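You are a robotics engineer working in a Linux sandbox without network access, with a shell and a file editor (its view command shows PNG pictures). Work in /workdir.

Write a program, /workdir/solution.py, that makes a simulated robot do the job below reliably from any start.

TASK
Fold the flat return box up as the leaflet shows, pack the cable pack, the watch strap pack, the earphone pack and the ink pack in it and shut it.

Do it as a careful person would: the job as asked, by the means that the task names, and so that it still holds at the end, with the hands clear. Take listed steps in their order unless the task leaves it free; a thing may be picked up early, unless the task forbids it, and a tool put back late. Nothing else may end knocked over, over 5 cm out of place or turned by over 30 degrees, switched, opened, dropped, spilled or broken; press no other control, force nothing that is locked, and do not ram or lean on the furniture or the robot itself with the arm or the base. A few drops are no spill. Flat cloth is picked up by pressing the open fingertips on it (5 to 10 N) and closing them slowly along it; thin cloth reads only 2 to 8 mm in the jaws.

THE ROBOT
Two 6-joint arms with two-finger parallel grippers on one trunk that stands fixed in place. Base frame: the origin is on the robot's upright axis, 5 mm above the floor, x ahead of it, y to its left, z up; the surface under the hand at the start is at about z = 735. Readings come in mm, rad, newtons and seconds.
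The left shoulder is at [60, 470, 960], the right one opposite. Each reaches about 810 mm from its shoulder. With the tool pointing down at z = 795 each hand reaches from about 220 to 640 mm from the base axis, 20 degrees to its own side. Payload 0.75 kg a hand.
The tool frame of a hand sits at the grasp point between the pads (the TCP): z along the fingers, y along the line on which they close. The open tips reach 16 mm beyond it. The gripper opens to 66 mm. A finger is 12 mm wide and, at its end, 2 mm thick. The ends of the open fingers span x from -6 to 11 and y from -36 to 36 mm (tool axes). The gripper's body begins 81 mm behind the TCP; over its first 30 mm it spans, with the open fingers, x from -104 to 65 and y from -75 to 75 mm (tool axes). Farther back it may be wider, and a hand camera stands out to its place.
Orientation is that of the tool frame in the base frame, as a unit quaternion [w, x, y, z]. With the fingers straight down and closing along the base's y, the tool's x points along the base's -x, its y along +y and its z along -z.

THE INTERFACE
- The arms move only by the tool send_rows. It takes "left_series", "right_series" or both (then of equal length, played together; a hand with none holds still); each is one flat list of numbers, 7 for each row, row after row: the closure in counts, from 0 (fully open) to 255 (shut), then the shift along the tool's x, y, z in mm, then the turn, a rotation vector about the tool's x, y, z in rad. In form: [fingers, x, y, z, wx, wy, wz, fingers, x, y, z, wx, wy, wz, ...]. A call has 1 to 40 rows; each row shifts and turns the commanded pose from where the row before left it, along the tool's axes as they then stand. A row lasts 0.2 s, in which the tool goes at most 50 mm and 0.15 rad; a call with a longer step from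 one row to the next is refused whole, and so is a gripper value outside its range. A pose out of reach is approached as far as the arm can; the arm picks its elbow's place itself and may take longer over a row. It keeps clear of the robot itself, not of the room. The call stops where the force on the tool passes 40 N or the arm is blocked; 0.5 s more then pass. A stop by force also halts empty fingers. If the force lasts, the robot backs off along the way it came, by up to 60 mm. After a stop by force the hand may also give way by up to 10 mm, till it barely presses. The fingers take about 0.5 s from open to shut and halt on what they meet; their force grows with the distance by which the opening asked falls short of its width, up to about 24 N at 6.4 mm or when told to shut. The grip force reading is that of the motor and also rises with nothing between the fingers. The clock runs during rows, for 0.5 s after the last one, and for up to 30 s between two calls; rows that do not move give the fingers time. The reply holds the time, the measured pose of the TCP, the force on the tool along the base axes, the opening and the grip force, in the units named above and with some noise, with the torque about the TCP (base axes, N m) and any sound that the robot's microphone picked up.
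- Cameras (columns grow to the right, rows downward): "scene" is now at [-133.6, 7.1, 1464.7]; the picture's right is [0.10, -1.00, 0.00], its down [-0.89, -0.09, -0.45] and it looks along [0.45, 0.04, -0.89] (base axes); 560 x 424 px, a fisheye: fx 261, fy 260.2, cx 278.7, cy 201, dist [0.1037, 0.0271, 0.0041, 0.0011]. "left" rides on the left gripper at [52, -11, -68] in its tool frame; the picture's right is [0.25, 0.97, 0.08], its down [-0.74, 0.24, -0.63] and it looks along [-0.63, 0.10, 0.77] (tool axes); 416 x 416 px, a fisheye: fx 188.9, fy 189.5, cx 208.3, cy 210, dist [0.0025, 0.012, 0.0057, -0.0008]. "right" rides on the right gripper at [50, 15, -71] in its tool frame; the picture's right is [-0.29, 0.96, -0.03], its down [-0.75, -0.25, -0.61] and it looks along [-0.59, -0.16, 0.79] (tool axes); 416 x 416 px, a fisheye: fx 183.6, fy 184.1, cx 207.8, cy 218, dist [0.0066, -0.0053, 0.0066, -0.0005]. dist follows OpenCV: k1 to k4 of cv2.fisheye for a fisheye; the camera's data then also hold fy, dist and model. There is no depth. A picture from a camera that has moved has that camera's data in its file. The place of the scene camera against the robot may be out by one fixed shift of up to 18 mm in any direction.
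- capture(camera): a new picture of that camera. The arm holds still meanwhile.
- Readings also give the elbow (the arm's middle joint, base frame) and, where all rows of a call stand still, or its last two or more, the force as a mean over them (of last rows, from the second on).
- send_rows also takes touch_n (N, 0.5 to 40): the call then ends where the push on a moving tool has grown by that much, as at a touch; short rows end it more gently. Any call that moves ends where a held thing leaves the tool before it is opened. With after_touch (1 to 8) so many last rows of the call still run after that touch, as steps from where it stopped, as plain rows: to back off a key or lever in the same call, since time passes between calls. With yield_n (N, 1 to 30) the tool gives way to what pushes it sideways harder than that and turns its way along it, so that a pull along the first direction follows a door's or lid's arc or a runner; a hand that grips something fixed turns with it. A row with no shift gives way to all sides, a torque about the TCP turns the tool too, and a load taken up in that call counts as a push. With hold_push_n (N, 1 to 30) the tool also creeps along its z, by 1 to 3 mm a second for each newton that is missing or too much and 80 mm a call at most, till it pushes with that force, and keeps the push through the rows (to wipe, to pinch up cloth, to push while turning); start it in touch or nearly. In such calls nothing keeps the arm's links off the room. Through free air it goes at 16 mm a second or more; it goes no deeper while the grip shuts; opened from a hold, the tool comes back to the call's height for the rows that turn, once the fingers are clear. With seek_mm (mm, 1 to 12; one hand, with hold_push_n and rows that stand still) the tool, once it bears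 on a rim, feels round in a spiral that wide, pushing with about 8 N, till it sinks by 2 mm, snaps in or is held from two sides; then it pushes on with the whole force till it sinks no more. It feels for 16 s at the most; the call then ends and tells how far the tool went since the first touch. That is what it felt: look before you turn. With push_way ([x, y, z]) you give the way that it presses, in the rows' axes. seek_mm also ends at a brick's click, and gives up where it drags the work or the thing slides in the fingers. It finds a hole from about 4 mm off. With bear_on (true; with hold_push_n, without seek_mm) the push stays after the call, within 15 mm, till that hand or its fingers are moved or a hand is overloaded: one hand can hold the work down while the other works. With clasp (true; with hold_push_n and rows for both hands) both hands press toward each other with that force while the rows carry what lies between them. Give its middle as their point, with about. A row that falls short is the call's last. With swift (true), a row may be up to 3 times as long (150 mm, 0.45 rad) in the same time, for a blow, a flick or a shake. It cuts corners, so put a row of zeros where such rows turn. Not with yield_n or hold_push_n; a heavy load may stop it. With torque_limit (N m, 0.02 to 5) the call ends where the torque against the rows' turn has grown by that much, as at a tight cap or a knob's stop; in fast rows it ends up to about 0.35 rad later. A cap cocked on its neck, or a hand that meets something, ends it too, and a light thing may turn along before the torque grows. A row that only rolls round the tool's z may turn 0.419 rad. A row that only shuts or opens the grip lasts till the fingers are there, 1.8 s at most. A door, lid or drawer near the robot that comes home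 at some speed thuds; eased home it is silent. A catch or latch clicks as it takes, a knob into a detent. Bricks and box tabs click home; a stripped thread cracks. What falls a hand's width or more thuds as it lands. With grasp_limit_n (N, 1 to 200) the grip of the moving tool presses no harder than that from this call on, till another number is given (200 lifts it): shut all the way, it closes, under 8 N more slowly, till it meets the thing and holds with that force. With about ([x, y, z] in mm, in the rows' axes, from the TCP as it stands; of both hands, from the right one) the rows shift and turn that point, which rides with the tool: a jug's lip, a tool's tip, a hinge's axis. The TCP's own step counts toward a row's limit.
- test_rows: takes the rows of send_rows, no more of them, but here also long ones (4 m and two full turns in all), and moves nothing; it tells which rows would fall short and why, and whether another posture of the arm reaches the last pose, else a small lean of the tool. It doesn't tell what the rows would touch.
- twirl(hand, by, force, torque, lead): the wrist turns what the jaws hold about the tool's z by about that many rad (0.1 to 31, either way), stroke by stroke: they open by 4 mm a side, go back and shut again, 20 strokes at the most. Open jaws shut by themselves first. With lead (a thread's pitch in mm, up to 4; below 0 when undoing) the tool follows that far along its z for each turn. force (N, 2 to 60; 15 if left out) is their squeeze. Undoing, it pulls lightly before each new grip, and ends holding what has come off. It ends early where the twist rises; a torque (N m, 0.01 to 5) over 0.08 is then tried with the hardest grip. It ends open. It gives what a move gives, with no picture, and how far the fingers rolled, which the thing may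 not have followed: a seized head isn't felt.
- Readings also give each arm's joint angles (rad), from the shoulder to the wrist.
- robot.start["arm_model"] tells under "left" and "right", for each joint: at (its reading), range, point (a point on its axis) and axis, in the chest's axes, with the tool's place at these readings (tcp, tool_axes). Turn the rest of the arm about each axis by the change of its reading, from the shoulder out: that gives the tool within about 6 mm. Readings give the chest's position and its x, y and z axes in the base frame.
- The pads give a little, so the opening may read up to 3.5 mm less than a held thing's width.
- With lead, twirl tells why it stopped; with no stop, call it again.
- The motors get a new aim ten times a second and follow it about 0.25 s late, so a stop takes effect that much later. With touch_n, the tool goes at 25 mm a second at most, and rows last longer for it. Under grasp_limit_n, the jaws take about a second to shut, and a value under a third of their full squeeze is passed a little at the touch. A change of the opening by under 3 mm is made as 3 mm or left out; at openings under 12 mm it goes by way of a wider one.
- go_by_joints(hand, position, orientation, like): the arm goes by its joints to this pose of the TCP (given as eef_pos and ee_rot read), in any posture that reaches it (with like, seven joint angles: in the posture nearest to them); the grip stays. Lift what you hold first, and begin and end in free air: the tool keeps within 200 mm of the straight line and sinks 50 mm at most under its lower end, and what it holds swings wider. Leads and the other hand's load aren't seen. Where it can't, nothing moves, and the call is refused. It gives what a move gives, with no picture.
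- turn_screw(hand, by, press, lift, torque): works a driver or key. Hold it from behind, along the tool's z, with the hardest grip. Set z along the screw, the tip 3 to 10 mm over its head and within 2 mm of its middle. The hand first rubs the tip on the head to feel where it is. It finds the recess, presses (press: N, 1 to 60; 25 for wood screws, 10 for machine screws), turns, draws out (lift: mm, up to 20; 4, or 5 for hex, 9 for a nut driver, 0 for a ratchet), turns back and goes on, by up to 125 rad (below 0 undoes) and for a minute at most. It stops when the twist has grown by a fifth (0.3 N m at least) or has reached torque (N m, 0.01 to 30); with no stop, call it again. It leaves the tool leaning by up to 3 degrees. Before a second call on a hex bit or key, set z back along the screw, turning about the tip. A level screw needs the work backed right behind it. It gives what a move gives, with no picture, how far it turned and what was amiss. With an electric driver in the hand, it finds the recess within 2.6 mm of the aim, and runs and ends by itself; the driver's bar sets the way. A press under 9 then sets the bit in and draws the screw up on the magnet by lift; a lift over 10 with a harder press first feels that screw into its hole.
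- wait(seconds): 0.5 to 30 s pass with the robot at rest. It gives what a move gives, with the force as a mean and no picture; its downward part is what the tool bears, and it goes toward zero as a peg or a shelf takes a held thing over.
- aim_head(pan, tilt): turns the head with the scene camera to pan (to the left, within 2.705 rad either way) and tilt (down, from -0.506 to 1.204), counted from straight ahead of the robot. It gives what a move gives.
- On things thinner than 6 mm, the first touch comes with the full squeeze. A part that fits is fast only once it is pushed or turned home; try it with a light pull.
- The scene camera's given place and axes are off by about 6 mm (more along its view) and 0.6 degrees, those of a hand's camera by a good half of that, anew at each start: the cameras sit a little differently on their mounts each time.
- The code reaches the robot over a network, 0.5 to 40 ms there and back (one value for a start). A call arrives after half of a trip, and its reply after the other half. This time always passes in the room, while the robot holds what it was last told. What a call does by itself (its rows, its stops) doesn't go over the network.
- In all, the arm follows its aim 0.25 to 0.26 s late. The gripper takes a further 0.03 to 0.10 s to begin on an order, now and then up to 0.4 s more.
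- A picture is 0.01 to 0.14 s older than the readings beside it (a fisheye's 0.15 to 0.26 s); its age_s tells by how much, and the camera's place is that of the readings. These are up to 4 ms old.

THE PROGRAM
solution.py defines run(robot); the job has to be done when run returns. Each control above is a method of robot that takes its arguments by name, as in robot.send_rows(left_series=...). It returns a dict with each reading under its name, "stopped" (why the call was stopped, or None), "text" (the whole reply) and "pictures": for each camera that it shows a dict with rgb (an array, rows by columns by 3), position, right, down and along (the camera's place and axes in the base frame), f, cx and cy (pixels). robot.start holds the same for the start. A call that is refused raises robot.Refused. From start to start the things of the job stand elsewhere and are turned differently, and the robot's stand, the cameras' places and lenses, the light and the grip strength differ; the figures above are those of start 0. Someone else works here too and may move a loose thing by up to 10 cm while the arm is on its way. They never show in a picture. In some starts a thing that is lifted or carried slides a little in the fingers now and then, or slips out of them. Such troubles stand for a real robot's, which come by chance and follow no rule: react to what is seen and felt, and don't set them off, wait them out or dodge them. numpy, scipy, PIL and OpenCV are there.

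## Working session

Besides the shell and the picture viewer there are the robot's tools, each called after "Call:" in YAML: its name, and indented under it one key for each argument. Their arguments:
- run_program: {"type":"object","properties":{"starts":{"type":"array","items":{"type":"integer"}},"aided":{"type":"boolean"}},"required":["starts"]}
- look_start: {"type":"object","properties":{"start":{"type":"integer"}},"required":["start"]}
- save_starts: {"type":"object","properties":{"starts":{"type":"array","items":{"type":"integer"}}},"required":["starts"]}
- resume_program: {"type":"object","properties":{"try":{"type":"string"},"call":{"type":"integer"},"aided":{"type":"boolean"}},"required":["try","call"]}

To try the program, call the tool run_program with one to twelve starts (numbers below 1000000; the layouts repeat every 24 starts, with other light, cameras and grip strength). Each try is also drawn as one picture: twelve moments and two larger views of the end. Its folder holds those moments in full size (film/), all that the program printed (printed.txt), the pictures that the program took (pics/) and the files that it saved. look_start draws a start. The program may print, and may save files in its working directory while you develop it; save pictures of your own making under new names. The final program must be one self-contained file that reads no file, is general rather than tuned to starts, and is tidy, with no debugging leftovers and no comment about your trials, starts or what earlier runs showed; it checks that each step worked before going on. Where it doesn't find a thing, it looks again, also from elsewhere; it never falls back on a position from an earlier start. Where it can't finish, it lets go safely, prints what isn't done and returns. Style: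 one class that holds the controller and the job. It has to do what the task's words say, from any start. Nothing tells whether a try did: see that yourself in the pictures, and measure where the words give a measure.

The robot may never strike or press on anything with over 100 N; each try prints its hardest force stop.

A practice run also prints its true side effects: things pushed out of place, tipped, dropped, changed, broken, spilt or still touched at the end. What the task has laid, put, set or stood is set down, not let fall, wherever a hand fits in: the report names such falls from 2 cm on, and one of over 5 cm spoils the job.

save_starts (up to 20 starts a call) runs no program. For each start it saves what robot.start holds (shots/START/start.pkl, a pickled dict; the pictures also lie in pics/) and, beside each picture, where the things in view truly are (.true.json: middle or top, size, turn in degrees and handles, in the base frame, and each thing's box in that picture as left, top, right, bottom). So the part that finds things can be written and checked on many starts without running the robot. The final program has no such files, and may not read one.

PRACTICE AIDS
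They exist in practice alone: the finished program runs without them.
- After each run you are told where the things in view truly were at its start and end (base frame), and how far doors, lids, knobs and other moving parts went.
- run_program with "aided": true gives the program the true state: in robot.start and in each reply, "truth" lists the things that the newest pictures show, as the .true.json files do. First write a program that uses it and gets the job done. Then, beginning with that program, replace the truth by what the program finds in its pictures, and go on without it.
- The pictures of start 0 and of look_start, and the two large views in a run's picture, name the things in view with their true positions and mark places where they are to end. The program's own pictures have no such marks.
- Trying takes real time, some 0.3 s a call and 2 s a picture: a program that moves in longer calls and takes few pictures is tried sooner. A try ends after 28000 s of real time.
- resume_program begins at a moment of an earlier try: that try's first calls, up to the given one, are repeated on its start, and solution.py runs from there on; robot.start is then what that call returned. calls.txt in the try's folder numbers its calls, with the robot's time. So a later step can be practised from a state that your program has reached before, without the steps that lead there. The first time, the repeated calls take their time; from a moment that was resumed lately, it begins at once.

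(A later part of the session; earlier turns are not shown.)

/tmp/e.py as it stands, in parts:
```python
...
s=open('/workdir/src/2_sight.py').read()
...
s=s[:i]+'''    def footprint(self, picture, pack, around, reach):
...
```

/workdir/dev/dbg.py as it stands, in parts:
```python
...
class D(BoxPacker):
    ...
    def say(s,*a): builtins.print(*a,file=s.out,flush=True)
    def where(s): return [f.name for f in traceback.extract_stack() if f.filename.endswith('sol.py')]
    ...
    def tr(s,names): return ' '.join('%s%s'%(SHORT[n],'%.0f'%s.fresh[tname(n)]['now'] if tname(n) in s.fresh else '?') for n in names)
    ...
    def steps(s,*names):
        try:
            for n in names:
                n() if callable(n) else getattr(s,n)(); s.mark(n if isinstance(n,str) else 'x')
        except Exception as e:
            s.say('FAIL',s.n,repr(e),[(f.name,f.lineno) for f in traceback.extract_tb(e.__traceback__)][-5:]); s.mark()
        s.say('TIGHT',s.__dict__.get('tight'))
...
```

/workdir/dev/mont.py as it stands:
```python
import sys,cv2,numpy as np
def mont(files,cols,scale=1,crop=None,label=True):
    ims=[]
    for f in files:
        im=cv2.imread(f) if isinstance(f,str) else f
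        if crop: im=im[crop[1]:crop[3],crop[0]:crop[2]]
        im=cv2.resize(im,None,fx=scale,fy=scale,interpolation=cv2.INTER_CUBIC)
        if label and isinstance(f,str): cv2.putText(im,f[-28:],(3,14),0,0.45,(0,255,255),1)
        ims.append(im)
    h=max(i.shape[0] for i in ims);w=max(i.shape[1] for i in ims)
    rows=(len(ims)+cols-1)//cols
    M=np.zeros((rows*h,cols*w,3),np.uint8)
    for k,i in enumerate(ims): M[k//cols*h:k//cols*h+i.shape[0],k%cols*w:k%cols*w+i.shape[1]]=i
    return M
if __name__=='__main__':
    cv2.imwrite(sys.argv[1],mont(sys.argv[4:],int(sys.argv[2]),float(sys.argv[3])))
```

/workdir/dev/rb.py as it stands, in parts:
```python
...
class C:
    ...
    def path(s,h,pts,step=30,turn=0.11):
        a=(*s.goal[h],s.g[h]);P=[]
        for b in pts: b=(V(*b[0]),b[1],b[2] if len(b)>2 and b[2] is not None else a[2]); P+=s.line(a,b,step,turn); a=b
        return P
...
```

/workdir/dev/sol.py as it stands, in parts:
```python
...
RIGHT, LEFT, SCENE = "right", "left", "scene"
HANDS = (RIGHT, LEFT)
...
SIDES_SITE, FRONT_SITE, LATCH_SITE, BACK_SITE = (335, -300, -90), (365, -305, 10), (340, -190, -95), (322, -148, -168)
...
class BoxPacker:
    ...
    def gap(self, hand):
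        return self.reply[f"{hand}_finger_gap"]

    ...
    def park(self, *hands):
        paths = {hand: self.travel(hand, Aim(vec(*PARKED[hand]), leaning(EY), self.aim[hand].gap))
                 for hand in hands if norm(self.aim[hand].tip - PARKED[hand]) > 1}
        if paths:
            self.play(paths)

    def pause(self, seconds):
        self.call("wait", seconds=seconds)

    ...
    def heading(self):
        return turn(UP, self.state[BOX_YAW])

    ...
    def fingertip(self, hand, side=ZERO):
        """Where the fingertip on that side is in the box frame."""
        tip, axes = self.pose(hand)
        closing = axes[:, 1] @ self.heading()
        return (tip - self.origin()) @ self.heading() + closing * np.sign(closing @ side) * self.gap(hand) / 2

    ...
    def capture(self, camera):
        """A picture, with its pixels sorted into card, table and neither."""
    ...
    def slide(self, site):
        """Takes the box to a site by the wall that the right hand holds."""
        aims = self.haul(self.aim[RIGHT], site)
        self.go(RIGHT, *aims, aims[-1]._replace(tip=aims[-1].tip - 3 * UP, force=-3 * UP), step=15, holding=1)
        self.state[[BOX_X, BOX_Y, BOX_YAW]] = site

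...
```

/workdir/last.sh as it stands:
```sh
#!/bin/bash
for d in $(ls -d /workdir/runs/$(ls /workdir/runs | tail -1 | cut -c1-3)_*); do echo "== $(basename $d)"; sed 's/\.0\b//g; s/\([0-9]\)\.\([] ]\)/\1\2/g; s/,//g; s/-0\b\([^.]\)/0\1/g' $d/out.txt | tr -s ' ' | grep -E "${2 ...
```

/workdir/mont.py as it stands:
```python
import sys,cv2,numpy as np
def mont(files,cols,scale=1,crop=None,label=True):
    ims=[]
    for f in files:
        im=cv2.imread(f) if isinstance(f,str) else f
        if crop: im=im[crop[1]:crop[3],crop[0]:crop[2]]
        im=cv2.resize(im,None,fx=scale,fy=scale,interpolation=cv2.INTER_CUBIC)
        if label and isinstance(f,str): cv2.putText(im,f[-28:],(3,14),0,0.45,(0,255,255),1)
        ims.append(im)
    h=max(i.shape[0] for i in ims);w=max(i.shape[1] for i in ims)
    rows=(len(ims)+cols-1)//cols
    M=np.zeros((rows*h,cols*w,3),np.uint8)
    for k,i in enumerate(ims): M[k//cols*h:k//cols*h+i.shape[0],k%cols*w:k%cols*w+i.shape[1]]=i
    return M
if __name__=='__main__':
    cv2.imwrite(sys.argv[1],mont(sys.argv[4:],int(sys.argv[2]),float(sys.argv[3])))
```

View /workdir/runs/116_start41/film.png

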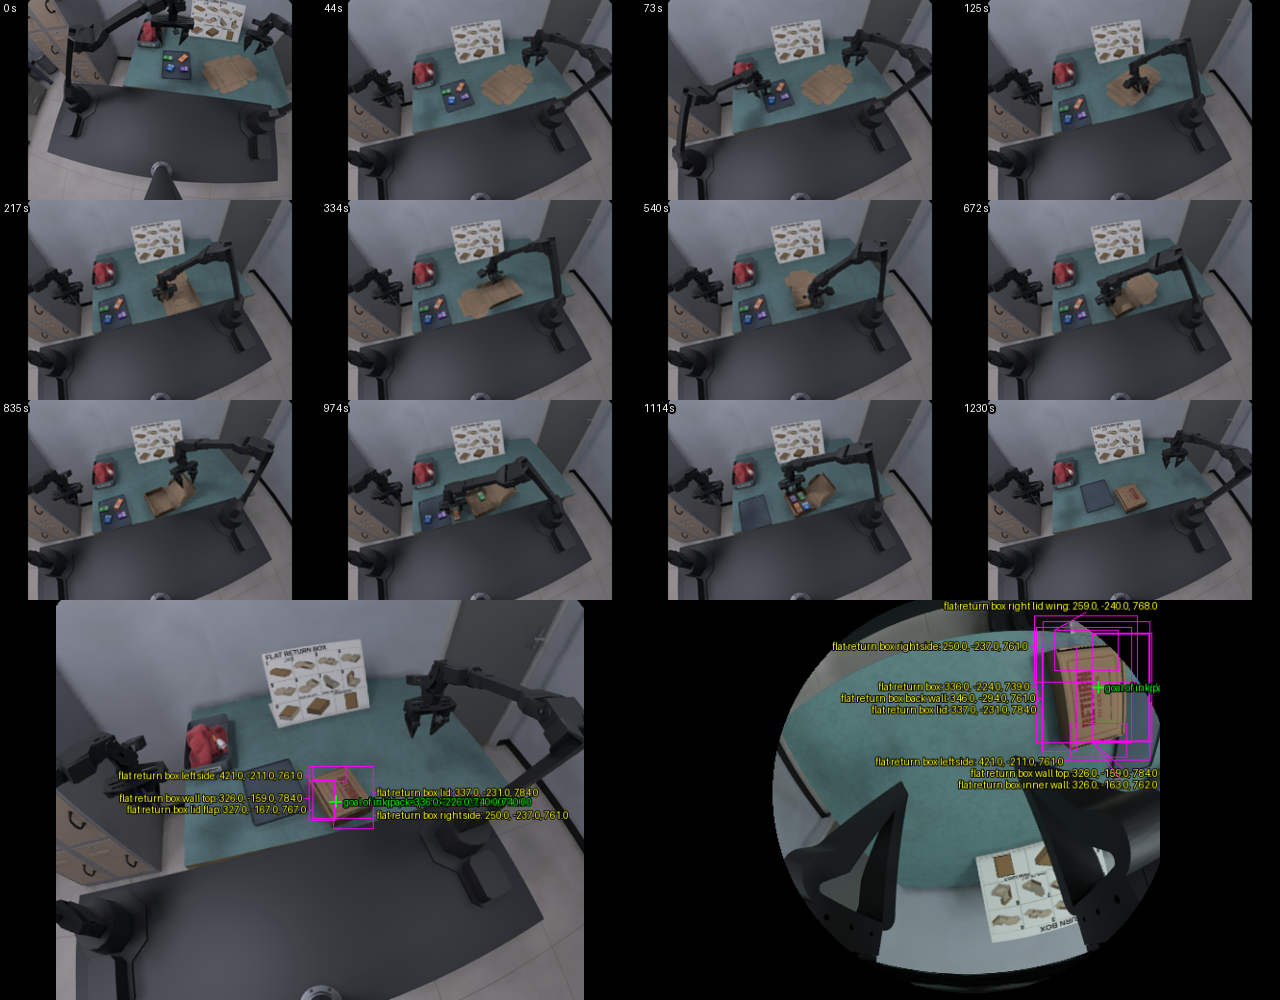

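```bash
cd /workdir && cp solution.py v/safe_116.py 2>/dev/null || (ls -la v | head -3); cat src/2*.py
```

```text
    # ---------------------------------------------------------------- the box in the pictures

    def trace_outlines(self):
        """Points along each panel's edges, their outward normals, and a map of the flat blank."""
        points, normals, owners, inner = [], [], [], []
        self.flat = np.zeros((len(NAMES), 1200, 600), np.uint8)
        for index, panel in enumerate(PANELS.values()):
            cv2.fillPoly(self.flat[index], [np.int32(np.round((panel.outline + (150, 300)) * 2))], 1)
            for a, b in zip(panel.outline, np.roll(panel.outline, -1, 0)):
                count = int(norm(b - a) / 5) + 1
                points += [vec(*(a + (b - a) * k / count), 0) for k in range(count)]
                normals += [unit(vec(b[1] - a[1], a[0] - b[0], 0))] * count
                owners += [index] * count
                inner += [k > 0 for k in range(count)]
        self.edge, self.outward, self.owner, self.mid_edge = map(np.array, (points, normals, owners, inner))
        self.moved_by = np.eye(len(NAMES), dtype=bool)
        for index, name in enumerate(NAMES[1:], 1):
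            self.moved_by[index] |= self.moved_by[NAMES.index(PANELS[name].parent)]

    @staticmethod
    def frames(state):
        """For each panel, the turn and shift that take it from the flat blank to where it is."""
        turns, shifts = [turn(UP, state[BOX_YAW])], [state[BOX_X:BOX_YAW]]
        for name, slot in FOLD.items():
            parent, hinge, out, _ = PANELS[name]
            fold, index = turn(vec(out[1], -out[0], 0), state[slot]), NAMES.index(parent)
            turns.append(turns[index] @ fold)
            shifts.append(shifts[index] + turns[index] @ (hinge - fold @ hinge))
        return np.array(turns), np.array(shifts)

    def outline(self, state, offset):
        turns, shifts = self.frames(state)
        return np.einsum("nij,nj->ni", turns[self.owner], self.edge + offset) + shifts[self.owner]

    def box_height(self):
        return self.outline(self.state, CARD * UP)[:, 2].max() - self.state[BOX_Z]

    def capture(self, camera):
        """A picture, with its pixels sorted into card, table and neither."""
        picture = dict(self.call("capture", camera=camera)["pictures"][camera], camera=camera)
        left, _, right = np.linalg.svd(np.c_[picture["right"], picture["down"], picture["along"]])
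        picture["mount"] = np.array(picture["position"]), left @ right
        if camera != SCENE:
            picture["joints"] = self.joints(camera)
            tip, axes = self.chain(camera, picture["joints"])[:2]
            picture["mount"] = axes.T @ (picture["position"] - tip), axes.T @ left @ right
        return self.sort_pixels(picture)

    def sort_pixels(self, picture):
        """Card is warmer than the table; a camera's first picture of the flat blank shows by how much."""
        red, green, blue = cv2.split(cv2.GaussianBlur(picture["rgb"].astype(np.float32), (0, 0), .7) + 3)
        warmth, yellow = np.log(red / green), np.log(green / blue)
        if picture["camera"] not in self.hues:
            pixels = self.pixels(picture, self.origin() + grid(220, 8), self.state)
            warm, gold, light = (sample(image, pixels) for image in (warmth, yellow, green))
            lit = light > .6 * np.percentile(light, 90)
            card = warm > np.percentile(warm[lit], (8, 92)) @ (.2, .8)
            table = warm < np.percentile(warm[lit], (8, 92)) @ (.7, .3)
            self.hues[picture["camera"]] = [np.median(v) for v in (warm[lit & table], warm[lit & card], gold[lit & card])]
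        table_warmth, card_warmth, card_yellow = self.hues[picture["camera"]]
        share = (warmth - table_warmth) / (card_warmth - table_warmth)
        light = np.median(np.append(green[(share < .33) & (green > 55)], 100))
        picture["table"] = np.float32((share < .33) & (green > .33 * light))
        picture["card"] = np.float32((share > .75) & (share < 1.6) & (yellow > card_yellow - .12) & (red > 22))
        picture["tableness"] = (green - red * np.exp(-card_warmth)) / (light * (1 - np.exp(table_warmth - card_warmth)))
        picture.update(warmth=warmth - card_warmth, yellow=yellow - card_yellow, light=green / light)
        return picture

    def camera(self, picture, state):
        """Where a picture was truly taken from, and the camera's axes."""
        errors = state[SLOTS[picture["camera"]]]
        place, axes = picture["mount"][0] + errors[-6:-3], rotation(errors[-3:]) @ picture["mount"][1]
        if picture["camera"] == SCENE:
            return place, axes
        tip, tool_axes = self.forward(picture["camera"], picture["joints"], errors)
        return tip + tool_axes @ place, tool_axes @ axes

    def pixels(self, picture, points, state):
        place, axes = self.camera(picture, state)
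        return project(picture, (points - place) @ axes)

    def silhouette(self, picture, state):
        corners = np.int32(8 * self.pixels(picture, self.outline(state, CARD / 2 * UP), state).clip(-2000, 2000))
        mask = np.zeros(picture["card"].shape, np.uint8)
        for index in range(len(NAMES)):
            cv2.fillPoly(mask, [corners[self.owner == index]], 1, shift=3)
        return mask

    def overlap(self, pictures, state):
        """Card less table under the box's silhouette; a pixel of the scene covers more than one of a hand."""
        return sum((picture["card"] - picture["table"])[self.silhouette(picture, state) > 0].sum()
                   / (4 if picture["camera"] == SCENE else 12) for picture in pictures)

    def hidden(self, place, points, state):
        """Whether the sight lines through some points meet the box."""
        hit = np.zeros(len(points), bool)
        for flat, axes, shift in zip(self.flat, *self.frames(state)):
            eye, rays = (place - shift) @ axes, (points - place) @ axes
            for level in (0, CARD / 2, CARD):
                reach = (level - eye[2]) / (rays[:, 2] + 1e-9)
                x, y = np.int32(np.clip((eye[:2] + rays[:, :2] * reach[:, None] + (150, 300)) * 2 + .5, 0, (599, 1199))).T
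                hit |= (flat[y, x] > 0) & (reach > 0)
        return hit

    def contour(self, picture, state):
        """The edge points on the silhouette: their panels, places, pixels, outward ways and slopes."""
        place, axes = self.camera(picture, state)
        turns = self.frames(state)[0][self.owner]
        middle = self.outline(state, CARD / 2 * UP)
        outward = np.einsum("nij,nj->ni", turns, self.outward)
        across = unit(np.cross(np.cross(turns[:, :, 2], outward), middle - place))
        across *= np.sign(np.sum(across * outward, 1))[:, None]
        points = middle + CARD / 2 * turns[:, :, 2] * np.sign(np.sum(across * turns[:, :, 2], 1))[:, None]
        pixel_size = norm(points - place)[:, None] / picture["f"]
        keep = self.mid_edge & (unit(points - place) @ axes[:, 2] > .35)
        for clearance in (.7 + 0 * pixel_size, 3 * pixel_size):
            keep[keep] = ~self.hidden(place, (points + across * clearance)[keep], state)
        points, across = points[keep], across[keep]
        pixels = project(picture, (points - place) @ axes)
        along = project(picture, (points + np.cross(across, unit(points - place)) - place) @ axes) - pixels
        ways = unit(along[:, ::-1] * (1, -1))
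        scale = np.sum((project(picture, (points + across - place) @ axes) - pixels) * ways, 1)[:, None]
        return self.owner[keep], points, pixels, ways * np.sign(scale), across * np.abs(scale)

    @staticmethod
    def find_edges(picture, pixels, ways, reach):
        """How far out from each pixel card gives way to table, and where it does so at all."""
        offsets = np.arange(-reach - 2.5, reach + 2.6, .5)
        lines = pixels[:, None] + offsets[:, None] * ways[:, None]
        card, table, level = (sample(picture[kind], lines) for kind in ("card", "table", "tableness"))
        rise = (level[:, 7:-3] - level[:, 3:-7]) * (card[:, :-10] > .5) * (table[:, 10:] > .5)
        best = np.argmax(rise / (1 + (offsets[5:-5] / reach) ** 2), 1)
        rows = np.arange(len(pixels))
        weights = np.diff(level[rows[:, None], best[:, None] + np.arange(11)]).clip(1e-4) ** 2
        return offsets[best] + weights @ (np.arange(10) / 2 + .25) / weights.sum(1), rise[rows, best] > .12

    def sightings(self, picture, state, reach):
        """Misses of the silhouette in pixels, and their slopes by the state and by the camera's pose."""
        owners, points, pixels, ways, slopes = self.contour(picture, state)
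        misses, found = self.find_edges(picture, pixels, ways, reach)
        owners, points, slopes = owners[found], points[found], slopes[found]
        place, axes = self.camera(picture, state)
        by_camera = -np.c_[slopes, np.cross(points - place, slopes)]
        by_state = np.zeros((len(points), len(state)))
        for slot in range(len(state))[SLOTS[picture["camera"]]]:
            new_place, new_axes = self.camera(picture, state + 1e-5 * np.eye(len(state))[slot])
            by_state[:, slot] = by_camera @ np.r_[new_place - place, rotation_vector(new_axes @ axes.T)] / 1e-5
        by_state[:, BOX_X:BOX_YAW] = slopes
        for index, (panel, axes, shift) in enumerate(zip(PANELS.values(), *self.frames(state))):
            axis = axes @ np.cross(panel.out, UP) if panel.parent else UP
            swing = np.cross(points - shift - axes @ panel.hinge, slopes) @ np.radians(axis)
            by_state[:, BOX_YAW + index] = swing * self.moved_by[owners, index]
        return misses[found], by_state, by_camera * [.3, .3, .3, .0015, .0015, .0015]

    def refine(self, pictures, state):
        """An iterated Kalman update by the silhouette's edges; each picture's pose may be off a little."""
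        size, extra = len(state), 6 * len(pictures)
        prior = np.eye(size + extra)
        prior[:size, :size] = np.linalg.inv(self.doubt)
        for reach in (12, 8, 5, 3, 3):
            misses, slopes = [], []
            for index, picture in enumerate(pictures):
                miss, by_state, by_pose = self.sightings(picture, state, reach)
                misses.append(miss)
                slopes.append(np.c_[by_state, np.kron(np.eye(len(pictures))[index], by_pose)])
            misses, slopes = np.concatenate(misses), np.concatenate(slopes)
            pull = prior @ np.r_[self.state - state, np.zeros(extra)]
            step = np.zeros(size + extra)
            for tolerance in .5 + .4 * reach * .65 ** np.arange(9):
                weighted = slopes.T / (1 + ((misses - slopes @ step) / tolerance) ** 2) ** 2 / .8 ** 2
                step = np.linalg.solve(prior + weighted @ slopes, pull + weighted @ misses)
            state = state + step[:size]
        return state, np.linalg.inv(prior + weighted @ slopes)[:size, :size]

    def agreement(self, pictures, state):
        """How many points of the silhouette the pictures confirm, and how many they contradict."""
        confirmed = contradicted = 0
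        for picture in pictures:
            pixels, ways = self.contour(picture, state)[2:4]
            misses, found = self.find_edges(picture, pixels, ways, 3)
            confirmed += np.sum(found & (np.abs(misses) < 1.5))
            inside, outside = pixels - 3 * ways, pixels + 3 * ways
            covered = sample(np.float32(self.silhouette(picture, state)), pixels - 5 * ways) > .9
            contradicted += np.sum(covered & (sample(picture["table"], inside) > .5)
                                   | (sample(picture["card"], outside) > .5))
        return confirmed, contradicted

    def search(self, picture):
        """The place and turn, anywhere on the table, at which the box fits a picture best."""
        places = vec(*TABLE, self.state[BOX_Z]) + grid(520, 5)
        evidence = sample(picture["card"] - picture["table"], self.pixels(picture, places, self.state))
        around = self.pixels(picture, self.origin() + grid(320, 5), self.state)
        found = []
        for yaw in range(-268, 92, 4):
            state = self.state.copy()
            state[BOX_YAW] = yaw
            shadow = sample(np.float32(self.silhouette(picture, state)), around)
            fit = cv2.filter2D(evidence, -1, shadow, borderType=cv2.BORDER_CONSTANT)
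            state[BOX_X:BOX_YAW] = places.reshape(-1, 3)[fit.argmax()]
            found.append((fit.max(), state))
        return max(found, key=lambda pair: pair[0])[1]

    def update(self, pictures, guesses, spreads):
        """Fits the estimate to pictures from some guesses, and keeps the best fit if the pictures bear it out."""
        fits = [self.refine(pictures, climb(lambda trial: self.overlap(pictures, trial), guess, spreads)) for guess in guesses]
        scores = [np.dot(self.agreement(pictures, state), (1, -3)) - 3 * rank for rank, (state, _) in enumerate(fits)]
        if max(scores) >= 25:
            self.state, self.doubt = fits[np.argmax(scores)]
        return max(scores) >= 25

    def viewpoint(self, station, heading, pitch, bank=0):
        """The aim that puts a hand's camera at a station; at a pitch of 45 its free view is straight down."""
        ahead, left = vec(cos(heading), sin(heading), 0), vec(-sin(heading), cos(heading), 0)
        axes = leaning(left, ahead * pitch + left * bank)
        return Aim(station - axes @ CAMERA, axes, WIDE)

    def within_reach(self, hand, point, radius):
        out = (point - self.shoulder[hand]) * (1, 1, 0)
        return point - unit(out) * max(0, norm(out) - radius)

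    def overlook(self, hand, target, distance):
        """Moves a hand, as little as may be, to where its camera looks down on a target."""
        def score(aim):
            return min(.12, self.ease(hand, [aim])) - .02 * norm(self.inverse(hand, aim) - self.wanted[hand])

        stations = {heading: target + distance * vec(-.3 * cos(heading), -.3 * sin(heading), 1) for heading in range(0, 360, 15)}
        aims = [self.viewpoint(self.within_reach(hand, station, 560), heading, 25) for heading, station in stations.items()]
        self.play({hand: self.travel(hand, max(aims, key=score))})

    def find_box(self):
        self.call("aim_head", pan=-.3, tilt=1.0)
        self.park(*HANDS)
        self.state[BOX_X:BOX_Z] = TABLE
        for _ in range(3):
            picture = self.capture(SCENE)
            self.state = self.search(picture)
            if self.update([picture], [self.state], DRIFT):
                return
        raise RuntimeError("the flat box isn't to be seen")

    def calibrate(self, hand):
        """Finds an arm's errors from pictures of the flat blank in many postures."""
        under = self.within_reach(hand, self.place(20 * EY), 430 if hand == RIGHT else 520)
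        outline = self.outline(self.state, ZERO)
        aims = []
        for heading in range(0, 360, 10):
            station = under + (215 + 25 * cos(13 * heading)) * UP
            aim = self.viewpoint(station, heading, 18 + 20 * sin(11 * heading), 22 * cos(7 * heading))
            in_view = unit(outline - station) @ aim.axes @ vec(-sin(45), 0, cos(45)) > cos(48)
            if in_view.mean() > .5 and self.ease(hand, [aim]) > .07:
                aims.append(aim)
        require(len(aims) >= 4, f"the {hand} camera gets no view of the box")
        aims.sort(key=lambda aim: self.inverse(hand, aim)[5])
        fitted = 0
        for index in np.unique(np.linspace(0, len(aims) - 1, 10).round().astype(int)):
            self.play({hand: self.travel(hand, aims[index])})
            fitted += self.update([self.capture(hand)], [self.state], DRIFT)
        require(fitted >= 4, f"the {hand} camera doesn't find the box")
        self.park(hand)
        self.update([self.capture(SCENE)], [self.state], {})

    def scan(self, pictures, state, names):
        """The state with each of some folds at the angle, of all that it can have, that fits best."""
        state = climb(lambda trial: self.overlap(pictures, trial), state, DRIFT)
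        for slot in [FOLD[name] for name in names if name != "wall top"]:
            trials = [state + change * np.eye(len(state))[slot] for change in range(-136, 137, 8)
                      if -50 < state[slot] + change < 125]
            state = max(trials, key=lambda trial: self.overlap(pictures, trial) - norm(trial - state) / 8)
        return state

    def glance(self, *cameras):
        """Finds the box's place anew without moving a hand."""
        for slot, spread in DRIFT.items():
            self.doubt[slot, slot] += spread ** 2
        return self.update([self.capture(camera) for camera in cameras], [self.state], DRIFT)

    def survey(self, folds=(), focus=ZERO):
        """Finds the box and its folds anew; `folds` holds the angles expected of those just worked on."""
        spreads, before = dict(DRIFT), self.state.copy()
        for name, angle in dict(folds).items():
            self.state[FOLD[name]], spreads[FOLD[name]] = angle, 2 if name == "wall top" else 12
        self.doubt[BOX_YAW + 1:] = self.doubt[:, BOX_YAW + 1:] = 0
        for slot in (*DRIFT, *FOLD.values()):
            self.doubt[slot, slot] += spreads.get(slot, .8 if abs(self.state[slot]) > 5 else .3) ** 2
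        for attempt in range(3):
            self.overlook(RIGHT, self.place(focus), 150 + max(45, self.box_height()) + 60 * attempt)
            pictures = [self.capture(RIGHT)]
            guesses = [self.state, before, self.scan(pictures, self.state, folds)] if folds else [self.state]
            if self.update(pictures, guesses, spreads):
                return
            self.park(RIGHT)
            pictures.append(self.capture(SCENE))
            spreads.update({slot: 12 for slot in FOLD.values() if attempt})
            for slot in spreads:
                self.doubt[slot, slot] += 30 ** 2
            if self.update(pictures, [self.scan(pictures, self.search(pictures[1]), FOLD if attempt else folds)], spreads):
                return
        raise RuntimeError("the box isn't to be made out")

    # ---------------------------------------------------------------- the tray and the packs in the pictures

    def find_tray(self):
        """The rectangle along which the table darkens most, how clear each side is, and the picture."""
        self.park(*HANDS)
        picture = self.capture(SCENE)
        places = vec(400, 60, self.state[BOX_Z] + TRAY_HEIGHT / 2) + grid(420, 3)[32:-32]
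        shade = sample((.9 - picture["light"].clip(.63, .9)) / .27, self.pixels(picture, places, self.state))
        tray, drops = find_rectangle(shade, places, TRAY if self.tray is None else self.tray[4:], 12)
        require(drops.mean() > .3, "the tray isn't to be seen")
        return tray, drops, picture

    def footprint(self, picture, pack, around, reach):
        """The rectangle near a place that shows a pack's colour at its foot and at its top, and how clear it is."""
        colour = np.dstack([picture["warmth"], picture["yellow"]]) - GREY
        along, across = colour @ unit(vec(*pack.colour)), colour @ unit(vec(-pack.colour[1], pack.colour[0]))
        bright = picture["light"] * np.exp(np.maximum(colour[..., 0], -colour[..., 1]).clip(0))
        share = ((along - .5 * np.abs(across)) / norm(pack.colour)).clip(0, 1) * bright.clip(0, 1)
        places = vec(*around[:2], self.state[BOX_Z]) + grid(reach + 50, 1.5)
        label = cv2.getStructuringElement(cv2.MORPH_ELLIPSE, (37, 37))
        levels = [cv2.morphologyEx(sample(share, self.pixels(picture, places + height * UP, self.state)), cv2.MORPH_CLOSE, label)
                  for height in (10, 21)]
        block, drops = find_rectangle(np.minimum(*levels), places, pack.size, 4)
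        return block, np.sort(drops)[:2].mean()

    def recognise(self, picture, pack, around, reach):
        """Like `footprint`, but where glare washes the colour out, by the print seen on the pack before."""
        def marks(places):
            pixels = self.pixels(picture, places + 18 * UP, self.state)
            top = np.dstack([sample(layer, pixels) for layer in layers])
            top = cv2.GaussianBlur(top, (0, 0), 1) - cv2.GaussianBlur(top, (0, 0), 4)
            top[::2] += .01  # a blank area would match anything
            return top

        layers = .8 * np.log(picture["light"], dtype=np.float32), picture["warmth"], picture["yellow"]
        block, clearness = self.footprint(picture, pack, around, reach)
        best, face, size = self.faces.get(pack, (.2, None, None))
        if clearness > best:
            x, y = np.int32(32.5 - block[4:] / 3)
            self.faces[pack] = clearness, marks(block[:3] + grid(45, 1.5) @ turn(UP, block[3]).T)[x:-x, y:-y], block[4:]
        if clearness > .15 or face is None:
            return block, clearness
        found = []
        for yaw in range(0, 360, 5):
            places = vec(*around[:2], block[2]) + grid(reach + 40, 1.5) @ turn(UP, yaw).T
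            _, fit, _, (y, x) = cv2.minMaxLoc(cv2.matchTemplate(marks(places), face, cv2.TM_CCOEFF_NORMED))
            found.append((fit, vec(*places[x + len(face) // 2, y + face.shape[1] // 2], yaw, *size)))
        fit, match = max(found, key=lambda pair: pair[0])
        return (match, .15) if fit > .7 else (block, clearness)
```

```bash
cd /workdir && cat > solution.py <<'E'
import sys; sys.path.insert(0,'/workdir/dev')
from dbg import *
class E(D):
    def grip(s,h,gap,**k):
        r=super().grip(h,gap,**k)
        if 'press_tabs_home' in s.where() and k.get('grasp_limit_n') in(13,4):
            for cam in HANDS: cv2.imwrite(f's{s.n:04d}_{cam}.jpg',s.capture(cam)['rgb'][:,:,::-1])
        return r
def run(robot):
    c=E(robot,('113_start33',269)); c.verbose=['roll_inner_wall','press_tabs_home','slide']; c.watch=['front wall','wall top','inner wall','left side','right side','left front ear','right front ear']
    c.steps('roll_inner_wall',lambda:c.park(LEFT),lambda:c.slide(LATCH_SITE),'press_tabs_home')
E
```

```text
(no output)
```

Call:
resume_program:
  try: "113_start33"
  call: 269
  aided: true

```text
start 33: the program ran to its end; ended at 638 s after 35 calls; force stops 1, the hardest at 40 N; side effects: the hand isn't clear of flat box; picture: runs/117_start33/film.png
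truly, at the start (base frame, mm): flat return box middle [369.0, -105.0, 738.0], turned -104.0 degrees; cable pack middle [306.0, 94.0, 749.0], turned -79.0 degrees; flat return box inside top [371.0, -106.0, 739.0], turned -104.0 degrees; watch strap pack middle [308.0, 174.0, 749.0], turned 147.0 degrees; earphone pack middle [417.0, 98.0, 750.0], turned -119.0 degrees; ink pack middle [388.0, 170.0, 750.0], turned 52.0 degrees; goods tray middle [352.0, 139.0, 742.0], turned 89.0 degrees; flat return box front wall middle [280.0, -83.0, 738.0], turned to -0.0 degrees (shut 90.0, open 0.0); flat return box wall top middle [255.0, -77.0, 738.0], turned to -0.0 degrees (shut 90.0, open 0.0); flat return box inner wall middle [230.0, -71.0, 738.0], turned to 0.0 degrees (shut 90.0, open 0.0); flat return box left front ear middle [304.0, 23.0, 738.0], turned to -0.0 degrees (shut 90.0, open 0.0); flat return box right front ear middle [252.0, -189.0, 738.0], turned to -0.0 degrees (shut 90.0, open 0.0); flat return box left side middle [396.0, 1.0, 738.0], turned to 0.0 degrees (shut 90.0, open 0.0); flat return box right side middle [343.0, -211.0, 738.0], turned to 0.0 degrees (shut 90.0, open 0.0); flat return box back wall middle [458.0, -127.0, 738.0], turned to -0.0 degrees (shut 90.0, open 0.0); flat return box left back ear middle [484.0, -22.0, 738.0], turned to 0.0 degrees (shut 90.0, open 0.0)
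truly, at the end (base frame, mm): flat return box middle [344.0, -190.0, 738.0], turned -95.0 degrees; cable pack middle [306.0, 99.0, 749.0], turned -80.0 degrees; flat return box inside top [346.0, -190.0, 739.0], turned -95.0 degrees; watch strap pack middle [309.0, 179.0, 749.0], turned 146.0 degrees; earphone pack middle [416.0, 101.0, 750.0], turned -120.0 degrees; ink pack middle [389.0, 174.0, 750.0], turned 51.0 degrees; flat return box inner wall middle [282.0, -185.0, 761.0], turned to 95.1 degrees (shut 90.0, open 0.0); flat return box front wall middle [275.0, -185.0, 760.0], turned to 89.4 degrees (shut 90.0, open 0.0); flat return box wall top middle [278.0, -185.0, 783.0], turned to 83.9 degrees (shut 90.0, open 0.0); flat return box right side middle [337.0, -277.0, 760.0], turned to 88.9 degrees (shut 90.0, open 0.0); flat return box left side middle [351.0, -104.0, 760.0], turned to 88.9 degrees (shut 90.0, open 0.0); flat return box back wall middle [436.0, -198.0, 738.0], turned to -0.0 degrees (shut 90.0, open 0.0); flat return box right back ear middle [427.0, -290.0, 760.0], turned to -12.6 degrees (shut 90.0, open 0.0); flat return box lid middle [522.0, -205.0, 738.0], turned to 0.0 degrees (shut 90.0, open 0.0); flat return box right lid wing middle [517.0, -303.0, 738.0], turned to 0.1 degrees (shut 90.0, open 0.0); goods tray middle [352.0, 144.0, 742.0], turned 87.0 degrees
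truly, parts that move: flat return box front wall turns from 90 (shut) to 0 (open) degrees: -0 at the start, -0.1 to 90.6 on the way, 89.4 at the end; flat return box wall top turns from 90 (shut) to 0 (open) degrees: -0 at the start, -2.7 to 83.9 on the way, 83.9 at the end; flat return box inner wall turns from 90 (shut) to 0 (open) degrees: 0 at the start, -0.1 to 126.4 on the way, 95.1 at the end; flat return box left front ear turns from 90 (shut) to 0 (open) degrees: -0 at the start, -14.9 to 152.2 on the way, 90 at the end; flat return box right front ear turns from 90 (shut) to 0 (open) degrees: -0 at the start, -27.9 to 153.3 on the way, 90 at the end; flat return box left side turns from 90 (shut) to 0 (open) degrees: 0 at the start, 0 to 143.3 on the way, 88.9 at the end; flat return box right side turns from 90 (shut) to 0 (open) degrees: 0 at the start, 0 to 146.5 on the way, 88.9 at the end; flat return box back wall turns from 90 (shut) to 0 (open) degrees: -0 at the start, -1.3 to 4.1 on the way, -0 at the end
```

```bash
cd /workdir && ./last.sh 60 | cut -c1-200
```

```text
== 117_start33
 270 send r [ -4.2 -104.2 54.3] e [-4 7 -4] g 58.9 0 F [-3 1 2] fw52 wt36 iw70 ls? rs? lfe88 rfe89
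 273 send r [ 3 -52 36.4] e [3 1 3] g 44.5 2 F [ 1 -6 -1] fw90 wt36 iw71 ls? rs88 lfe92 rfe90
 274 send r [ 4.3 -64.2 24.9] e [4 2 5] g 8.3 18 F [-5 -3 0] fw91 wt58 iw121 ls? rs88 lfe90 rfe90
 275 send r [ 4.3 -64.2 24.9] e [4 2 5] g 8.3 18 F [-5 -3 0] fw91 wt59 iw120 ls? rs88 lfe90 rfe90
 276 send r [ 37 -61.3 14.2] e [2 4 2] g 11.2 2 F [-7 1 1] fw90 wt56 iw120 ls? rs88 lfe90 rfe90
 277 send r [ 37.2 -62 14.2] e [2 4 2] g 8.3 25 F [-5 1 0] fw91 wt58 iw121 ls? rs88 lfe90 rfe90
MARK 277 roll_inner_wall 593
MARK 278 x 599
 279 send r [-71.7 102.4 15.9] e [7 2 5] g 8 26 F [ 0 0 5] fw91 wt60 iw120 ls88 rs88 lfe90 rfe90
MARK 279 x 604
 280 send l [-111.4 -65.7 111.2] e [-1 -3 1] g 0 25 F [-4 -3 1] fw91 wt60 iw120 ls88 rs88 lfe90 rfe90
284 609s [ 345 -198 -95] e -2 -2 0 241/0 lbe=-9(-2)
 285 send l [-63.4 -61.1 58.6] e [ 3 2 -1] g 0 25 F [-3 -2 1] fw91 wt60 iw120 ls88 rs88 lfe90 rfe90
 288 send l [-67.3 -65.4 51 ] e [-1 -2 0] g 0 25 F [ 2 0 13] fw90 wt60 iw119 ls88 rs88 lfe90 rfe90
 289 send l [-67.7 -66.1 50.8] e [-2 -3 1] g 0 24 F [ 4 2 24] fw90 wt61 iw119 ls88 rs88 lfe90 rfe90
 290 send r [ 23.2 -66.4 14.2] e [-4 5 3] g 8.3 14 F [-1 -1 0] fw90 wt61 iw118 ls88 rs88 lfe90 rfe90
 293 send l [-68.1 -66.9 50.6] e [-2 -4 1] g 0 25 F [ 5 2 29] fw90 wt63 iw116 ls88 rs88 lfe? rfe?
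 294 send r [ 22.7 -66.1 14.1] e [-4 5 3] g 8.6 10 F [-1 -1 0] fw90 wt66 iw113 ls88 rs88 lfe? rfe?
 295 send l [-68.8 -66.5 50.3] e [-3 -3 0] g 0 25 F [ 8 5 26] fw90 wt67 iw112 ls88 rs88 lfe? rfe?
 296 send r [ 22.5 -66 14.1] e [-4 5 3] g 8.6 10 F [-1 -2 0] fw90 wt70 iw110 ls88 rs88 lfe? rfe?
 297 send l [-69.3 -66.7 49.5] e [-3 -4 -1] g 0 25 F [ 6 3 25] fw90 wt76 iw104 ls89 rs89 lfe? rfe?
 >> 298 send heard: click click
 298 send r [ 21.9 -66.8 14.2] e [-5 4 3] g 9 7 F [-2 0 1] fw90 wt80 iw100 ls89 rs89 lfe? rfe?
 299 send r [ 22.9 -65.7 14 ] e [-4 5 3] g 17.9 0 F [-1 0 1] fw89 wt81 iw98 ls89 rs89 lfe? rfe?
 301 send r [ 22.9 -65.7 14 ] e [-4 5 3] g 17.9 0 F [-1 1 1] fw89 wt84 iw95 ls89 rs89 lfe? rfe?
 302 send l [-111.7 -64 79.8] e [-2 -1 0] g 0 25 F [ 4 2 -3] fw89 wt84 iw95 ls89 rs89 lfe? rfe?
 303 send l [-466.5 -90.2 218.6] e [-4 -6 -6] g 0 25 F [ 2 2 0] fw89 wt84 iw95 ls89 rs89 lfe? rfe?
 304 send r [ 23.6 -64.4 14.1] e [-3 7 3] g 30.1 0 F [0 0 0] fw89 wt84 iw95 ls89 rs89 lfe? rfe?
MARK 304 press_tabs_home 637
TIGHT None
```

```bash
cd /workdir && for d in runs/11[0-3]_*; do n=$(grep -m1 'click' $d/out.txt | awk '{print $2}'); [ -n "$n" ] && echo $d $n $(grep -m1 click $d/out.txt | cut -d: -f2) $(grep -E "^ *($((n-1))|$n)\b" $d/calls.txt | grep -o 'grasp_limit_n[^,]*\|left_series\|right_series' | tr '\n' ' '); done; grep -E '^ *(29[0-9])\b' runs/113_start33/calls.txt | cut -c1-100 | head -3
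```

```text
runs/110_start25 221 click, click
runs/110_start26 246 click, click
runs/110_start27 247 click, click
runs/110_start28 211 click, click
runs/112_start27 226 click, click
runs/112_start28 212 click, click
runs/112_start29 229 click, click
runs/112_start30 224 click, click
runs/112_start32 236 click, click
runs/112_start33 243 click, click
runs/113_start34 225 click, click
runs/113_start36 218 click, click
runs/113_start37 270 click, click
runs/113_start38 246 click, click
runs/113_start40 216 click, click
290 616.3 s send_rows
291 617.0 s send_rows
292 617.9 s send_rows
```

```bash
cd /workdir && for d in runs/11[0-3]_*; do n=$(grep -m1 'click' $d/out.txt | awk '{print $2}'); [ -n "$n" ] && echo $d $n $(awk -v n=$n '$1>=n-14&&$1<=n{printf "%.1f ", $2-p} {p=$2}' $d/calls.txt); done; awk '$1>=283&&$1<=303{printf "%.1f ", $2-p} {p=$2}' runs/113_start33/calls.txt
```

```text
runs/110_start25 221 3.3 0.7 0.7 0.0 0.1 2.1 0.7 1.3 0.9 0.9 0.7 0.9 0.8 0.9 0.7
runs/110_start26 246 0.7 0.7 0.0 0.1 1.9 0.8 0.8 1.3 0.9 0.9 0.8 0.9 0.7 0.9 0.8
runs/110_start27 247 3.3 0.7 0.0 0.0 2.2 0.7 0.7 1.3 0.9 1.4 0.7 0.9 0.8 0.9 0.7
runs/110_start28 211 0.8 0.0 0.0 2.1 0.7 0.7 1.4 1.0 0.9 0.7 0.9 0.8 0.9 0.7 0.9
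runs/112_start27 226 5.1 3.3 0.7 0.7 0.0 0.1 2.1 0.7 1.3 0.9 0.9 0.7 0.9 0.8 1.4
runs/112_start28 212 0.7 0.7 0.0 0.1 2.4 0.7 0.8 1.3 1.0 0.9 0.7 1.0 0.7 0.9 0.8
runs/112_start29 229 5.2 3.3 0.9 0.7 0.0 0.1 2.1 0.8 0.8 1.5 0.9 1.0 0.9 0.9 0.9
runs/112_start30 224 3.4 0.7 0.9 0.0 0.0 2.2 0.7 0.7 1.3 1.0 0.9 0.7 0.9 0.7 1.5
runs/112_start32 236 0.7 0.0 0.0 2.3 0.7 0.7 1.3 0.9 0.9 0.8 0.9 0.7 0.9 0.7 1.0
runs/112_start33 243 5.3 3.4 0.8 0.7 0.0 0.1 2.1 0.7 0.7 1.4 0.9 1.0 0.7 1.0 0.8
runs/113_start34 225 0.7 0.7 0.0 0.0 2.1 0.7 0.8 1.3 0.9 1.0 0.7 0.9 0.7 0.9 0.9
runs/113_start36 218 3.4 0.7 0.7 0.0 0.1 2.1 0.7 0.8 1.3 0.9 1.0 0.8 0.9 0.8 0.9
runs/113_start37 270 5.3 3.4 0.8 0.8 0.0 0.1 2.1 0.7 1.4 0.9 1.0 0.9 1.0 0.7 1.0
runs/113_start38 246 1.1 5.3 5.4 3.3 0.8 0.7 0.0 0.0 2.4 1.3 0.9 1.0 0.7 0.9 0.7
runs/113_start40 216 5.3 3.2 0.7 0.7 0.1 0.0 2.1 1.4 0.9 0.9 0.8 1.0 0.7 0.9 0.8
0.1 0.0 1.9 0.9 0.9 1.3 0.9 1.0 0.7 0.9 0.7 0.9 0.8 0.9 0.7 0.9 1.0 3.1 3.6 1.3 2.9 
```

```bash
cd /workdir && cat > solution.py <<'E'
import sys; sys.path.insert(0,'/workdir/dev')
from dbg import *
def run(robot):
    c=D(robot,('113_start33',284)); c.watch=['front wall','wall top','inner wall','left side','right side','left front ear','right front ear']
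    for i in range(3):
        c.pause(.5+3*i)
        for cam in HANDS+(SCENE,): cv2.imwrite(f's{c.n:04d}_{cam}.jpg',c.capture(cam)['rgb'][:,:,::-1])
        for h in HANDS: c.say(h,c.fingertip(h),c.gap(h),c.reply[h+'_finger_force'],c.reply[h+'_contact_force']@c.heading(),c.tr(c.watch))
E
```

```text
(no output)
```

Call:
resume_program:
  try: "113_start33"
  call: 298
  aided: true

```text
start 33: the program ran to its end; ended at 635 s after 12 calls; force stops 0; side effects: flat box front is still touched; flat box roll is still touched; flat box inner is still touched; picture: runs/118_start33/film.png
truly, at the start (base frame, mm): flat return box middle [369.0, -105.0, 738.0], turned -104.0 degrees; cable pack middle [306.0, 94.0, 749.0], turned -79.0 degrees; flat return box inside top [371.0, -106.0, 739.0], turned -104.0 degrees; watch strap pack middle [308.0, 174.0, 749.0], turned 147.0 degrees; earphone pack middle [417.0, 98.0, 750.0], turned -119.0 degrees; ink pack middle [388.0, 170.0, 750.0], turned 52.0 degrees; goods tray middle [352.0, 139.0, 742.0], turned 89.0 degrees; flat return box front wall middle [280.0, -83.0, 738.0], turned to -0.0 degrees (shut 90.0, open 0.0); flat return box wall top middle [255.0, -77.0, 738.0], turned to -0.0 degrees (shut 90.0, open 0.0); flat return box inner wall middle [230.0, -71.0, 738.0], turned to 0.0 degrees (shut 90.0, open 0.0); flat return box left front ear middle [304.0, 23.0, 738.0], turned to -0.0 degrees (shut 90.0, open 0.0); flat return box right front ear middle [252.0, -189.0, 738.0], turned to -0.0 degrees (shut 90.0, open 0.0); flat return box left side middle [396.0, 1.0, 738.0], turned to 0.0 degrees (shut 90.0, open 0.0); flat return box right side middle [343.0, -211.0,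 738.0], turned to 0.0 degrees (shut 90.0, open 0.0); flat return box back wall middle [458.0, -127.0, 738.0], turned to -0.0 degrees (shut 90.0, open 0.0); flat return box left back ear middle [484.0, -22.0, 738.0], turned to 0.0 degrees (shut 90.0, open 0.0)
truly, at the end (base frame, mm): flat return box middle [343.0, -190.0, 739.0], turned -94.0 degrees; cable pack middle [306.0, 99.0, 749.0], turned -80.0 degrees; flat return box inside top [345.0, -190.0, 740.0], turned -94.0 degrees; watch strap pack middle [309.0, 179.0, 749.0], turned 146.0 degrees; earphone pack middle [416.0, 101.0, 750.0], turned -120.0 degrees; ink pack middle [389.0, 174.0, 750.0], turned 51.0 degrees; flat return box inner wall middle [281.0, -185.0, 763.0], turned to 110.6 degrees (shut 90.0, open 0.0); flat return box front wall middle [274.0, -184.0, 760.0], turned to 90.0 degrees (shut 90.0, open 0.0); flat return box wall top middle [277.0, -185.0, 784.0], turned to 69.4 degrees (shut 90.0, open 0.0); flat return box left side middle [350.0, -103.0, 761.0], turned to 88.3 degrees (shut 90.0, open 0.0); flat return box right side middle [336.0, -277.0, 761.0], turned to 88.3 degrees (shut 90.0, open 0.0); flat return box back wall middle [435.0, -197.0, 739.0], turned to -0.8 degrees (shut 90.0, open 0.0); flat return box right back ear middle [426.0, -289.0, 762.0], turned to -12.6 degrees (shut 90.0, open 0.0); flat return box lid middle [521.0, -203.0, 739.0], turned to 0.1 degrees (shut 90.0, open 0.0); flat return box left lid wing middle [532.0, -105.0, 739.0], turned to 0.3 degrees (shut 90.0, open 0.0); flat return box right lid wing middle [516.0, -302.0, 739.0], turned to 0.1 degrees (shut 90.0, open 0.0)
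truly, parts that move: flat return box front wall turns from 90 (shut) to 0 (open) degrees: -0 at the start, -0 to 90.6 on the way, 90 at the end; flat return box wall top turns from 90 (shut) to 0 (open) degrees: -0 at the start, -0 to 69.4 on the way, 69.4 at the end; flat return box inner wall turns from 90 (shut) to 0 (open) degrees: 0 at the start, 0 to 120.6 on the way, 110.6 at the end; flat return box left front ear turns from 90 (shut) to 0 (open) degrees: -0 at the start, -0 to 91.6 on the way, 89.7 at the end; flat return box right front ear turns from 90 (shut) to 0 (open) degrees: -0 at the start, -0 to 90.1 on the way, 89.7 at the end; flat return box left side turns from 90 (shut) to 0 (open) degrees: 0 at the start, 0 to 88.3 on the way, 88.3 at the end; flat return box right side turns from 90 (shut) to 0 (open) degrees: 0 at the start, 0 to 88.3 on the way, 88.3 at the end; flat return box back wall turns from 90 (shut) to 0 (open) degrees: -0 at the start, -0.8 to -0 on the way, -0.8 at the end
```

```bash
cd /workdir && ./last.sh 60 | cut -c1-200; python mont.py /tmp/a.jpg 2 1.3 $(ls runs/118*/s*_{left,right}.jpg | sort | head -2)
```

```text
== 118_start33
right [ 24.8 -67.7 13.9] 8.3 21 [-1.9 -0.9 -0.3] fw90 wt66 iw114 ls88 rs88 lfe? rfe?
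left [-68.3 -66.8 50.4] 0 25.2 [ 5.7 2.4 30.6] fw90 wt66 iw114 ls88 rs88 lfe? rfe?
right [ 24.7 -67.8 13.7] 8.3 21.3 [-2.1 0.2 -1.2] fw90 wt67 iw113 ls88 rs88 lfe? rfe?
left [-68.4 -66.9 50.2] 0 24.9 [ 4.9 2.6 29.8] fw90 wt67 iw113 ls88 rs88 lfe? rfe?
right [ 24.6 -67.9 13.7] 8.3 21.7 [-1.5 -0.6 -1.9] fw90 wt69 iw111 ls88 rs88 lfe? rfe?
left [-68.5 -67.2 50 ] 0 25.6 [ 5.3 2.7 30.2] fw90 wt69 iw111 ls88 rs88 lfe? rfe?
```

View /tmp/a.jpg

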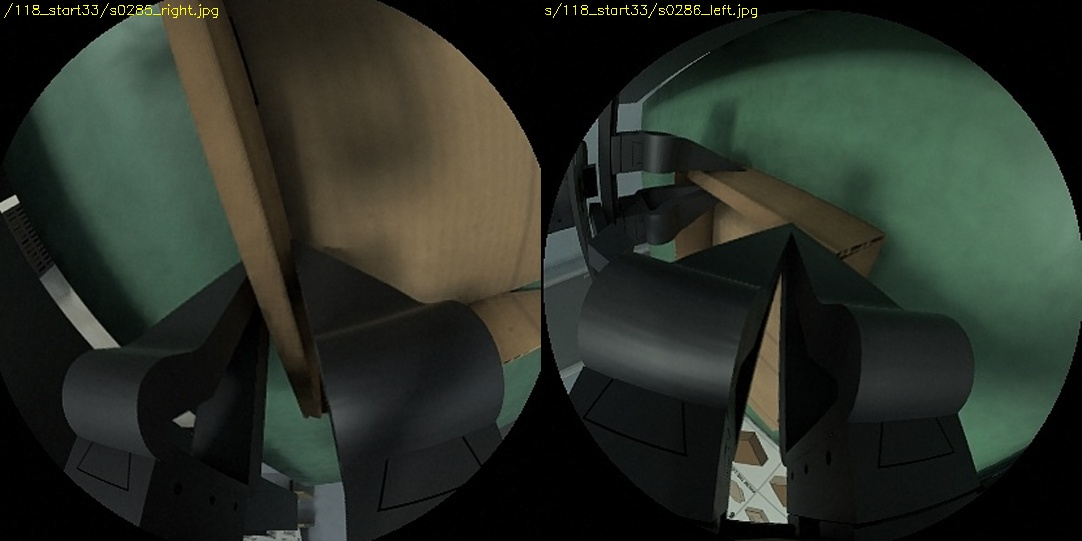

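```bash
cd /workdir && cat > solution.py <<'E'
import sys; sys.path.insert(0,'/workdir/dev')
from dbg import *
def run(robot):
    c=D(robot,('113_start33',284)); c.verbose=['press_tabs_home']; c.watch=['front wall','wall top','inner wall']
    c.glance=lambda *a:0; c.fly=lambda *a:0
    c.steps('press_tabs_home')
E
```

```text
(no output)
```

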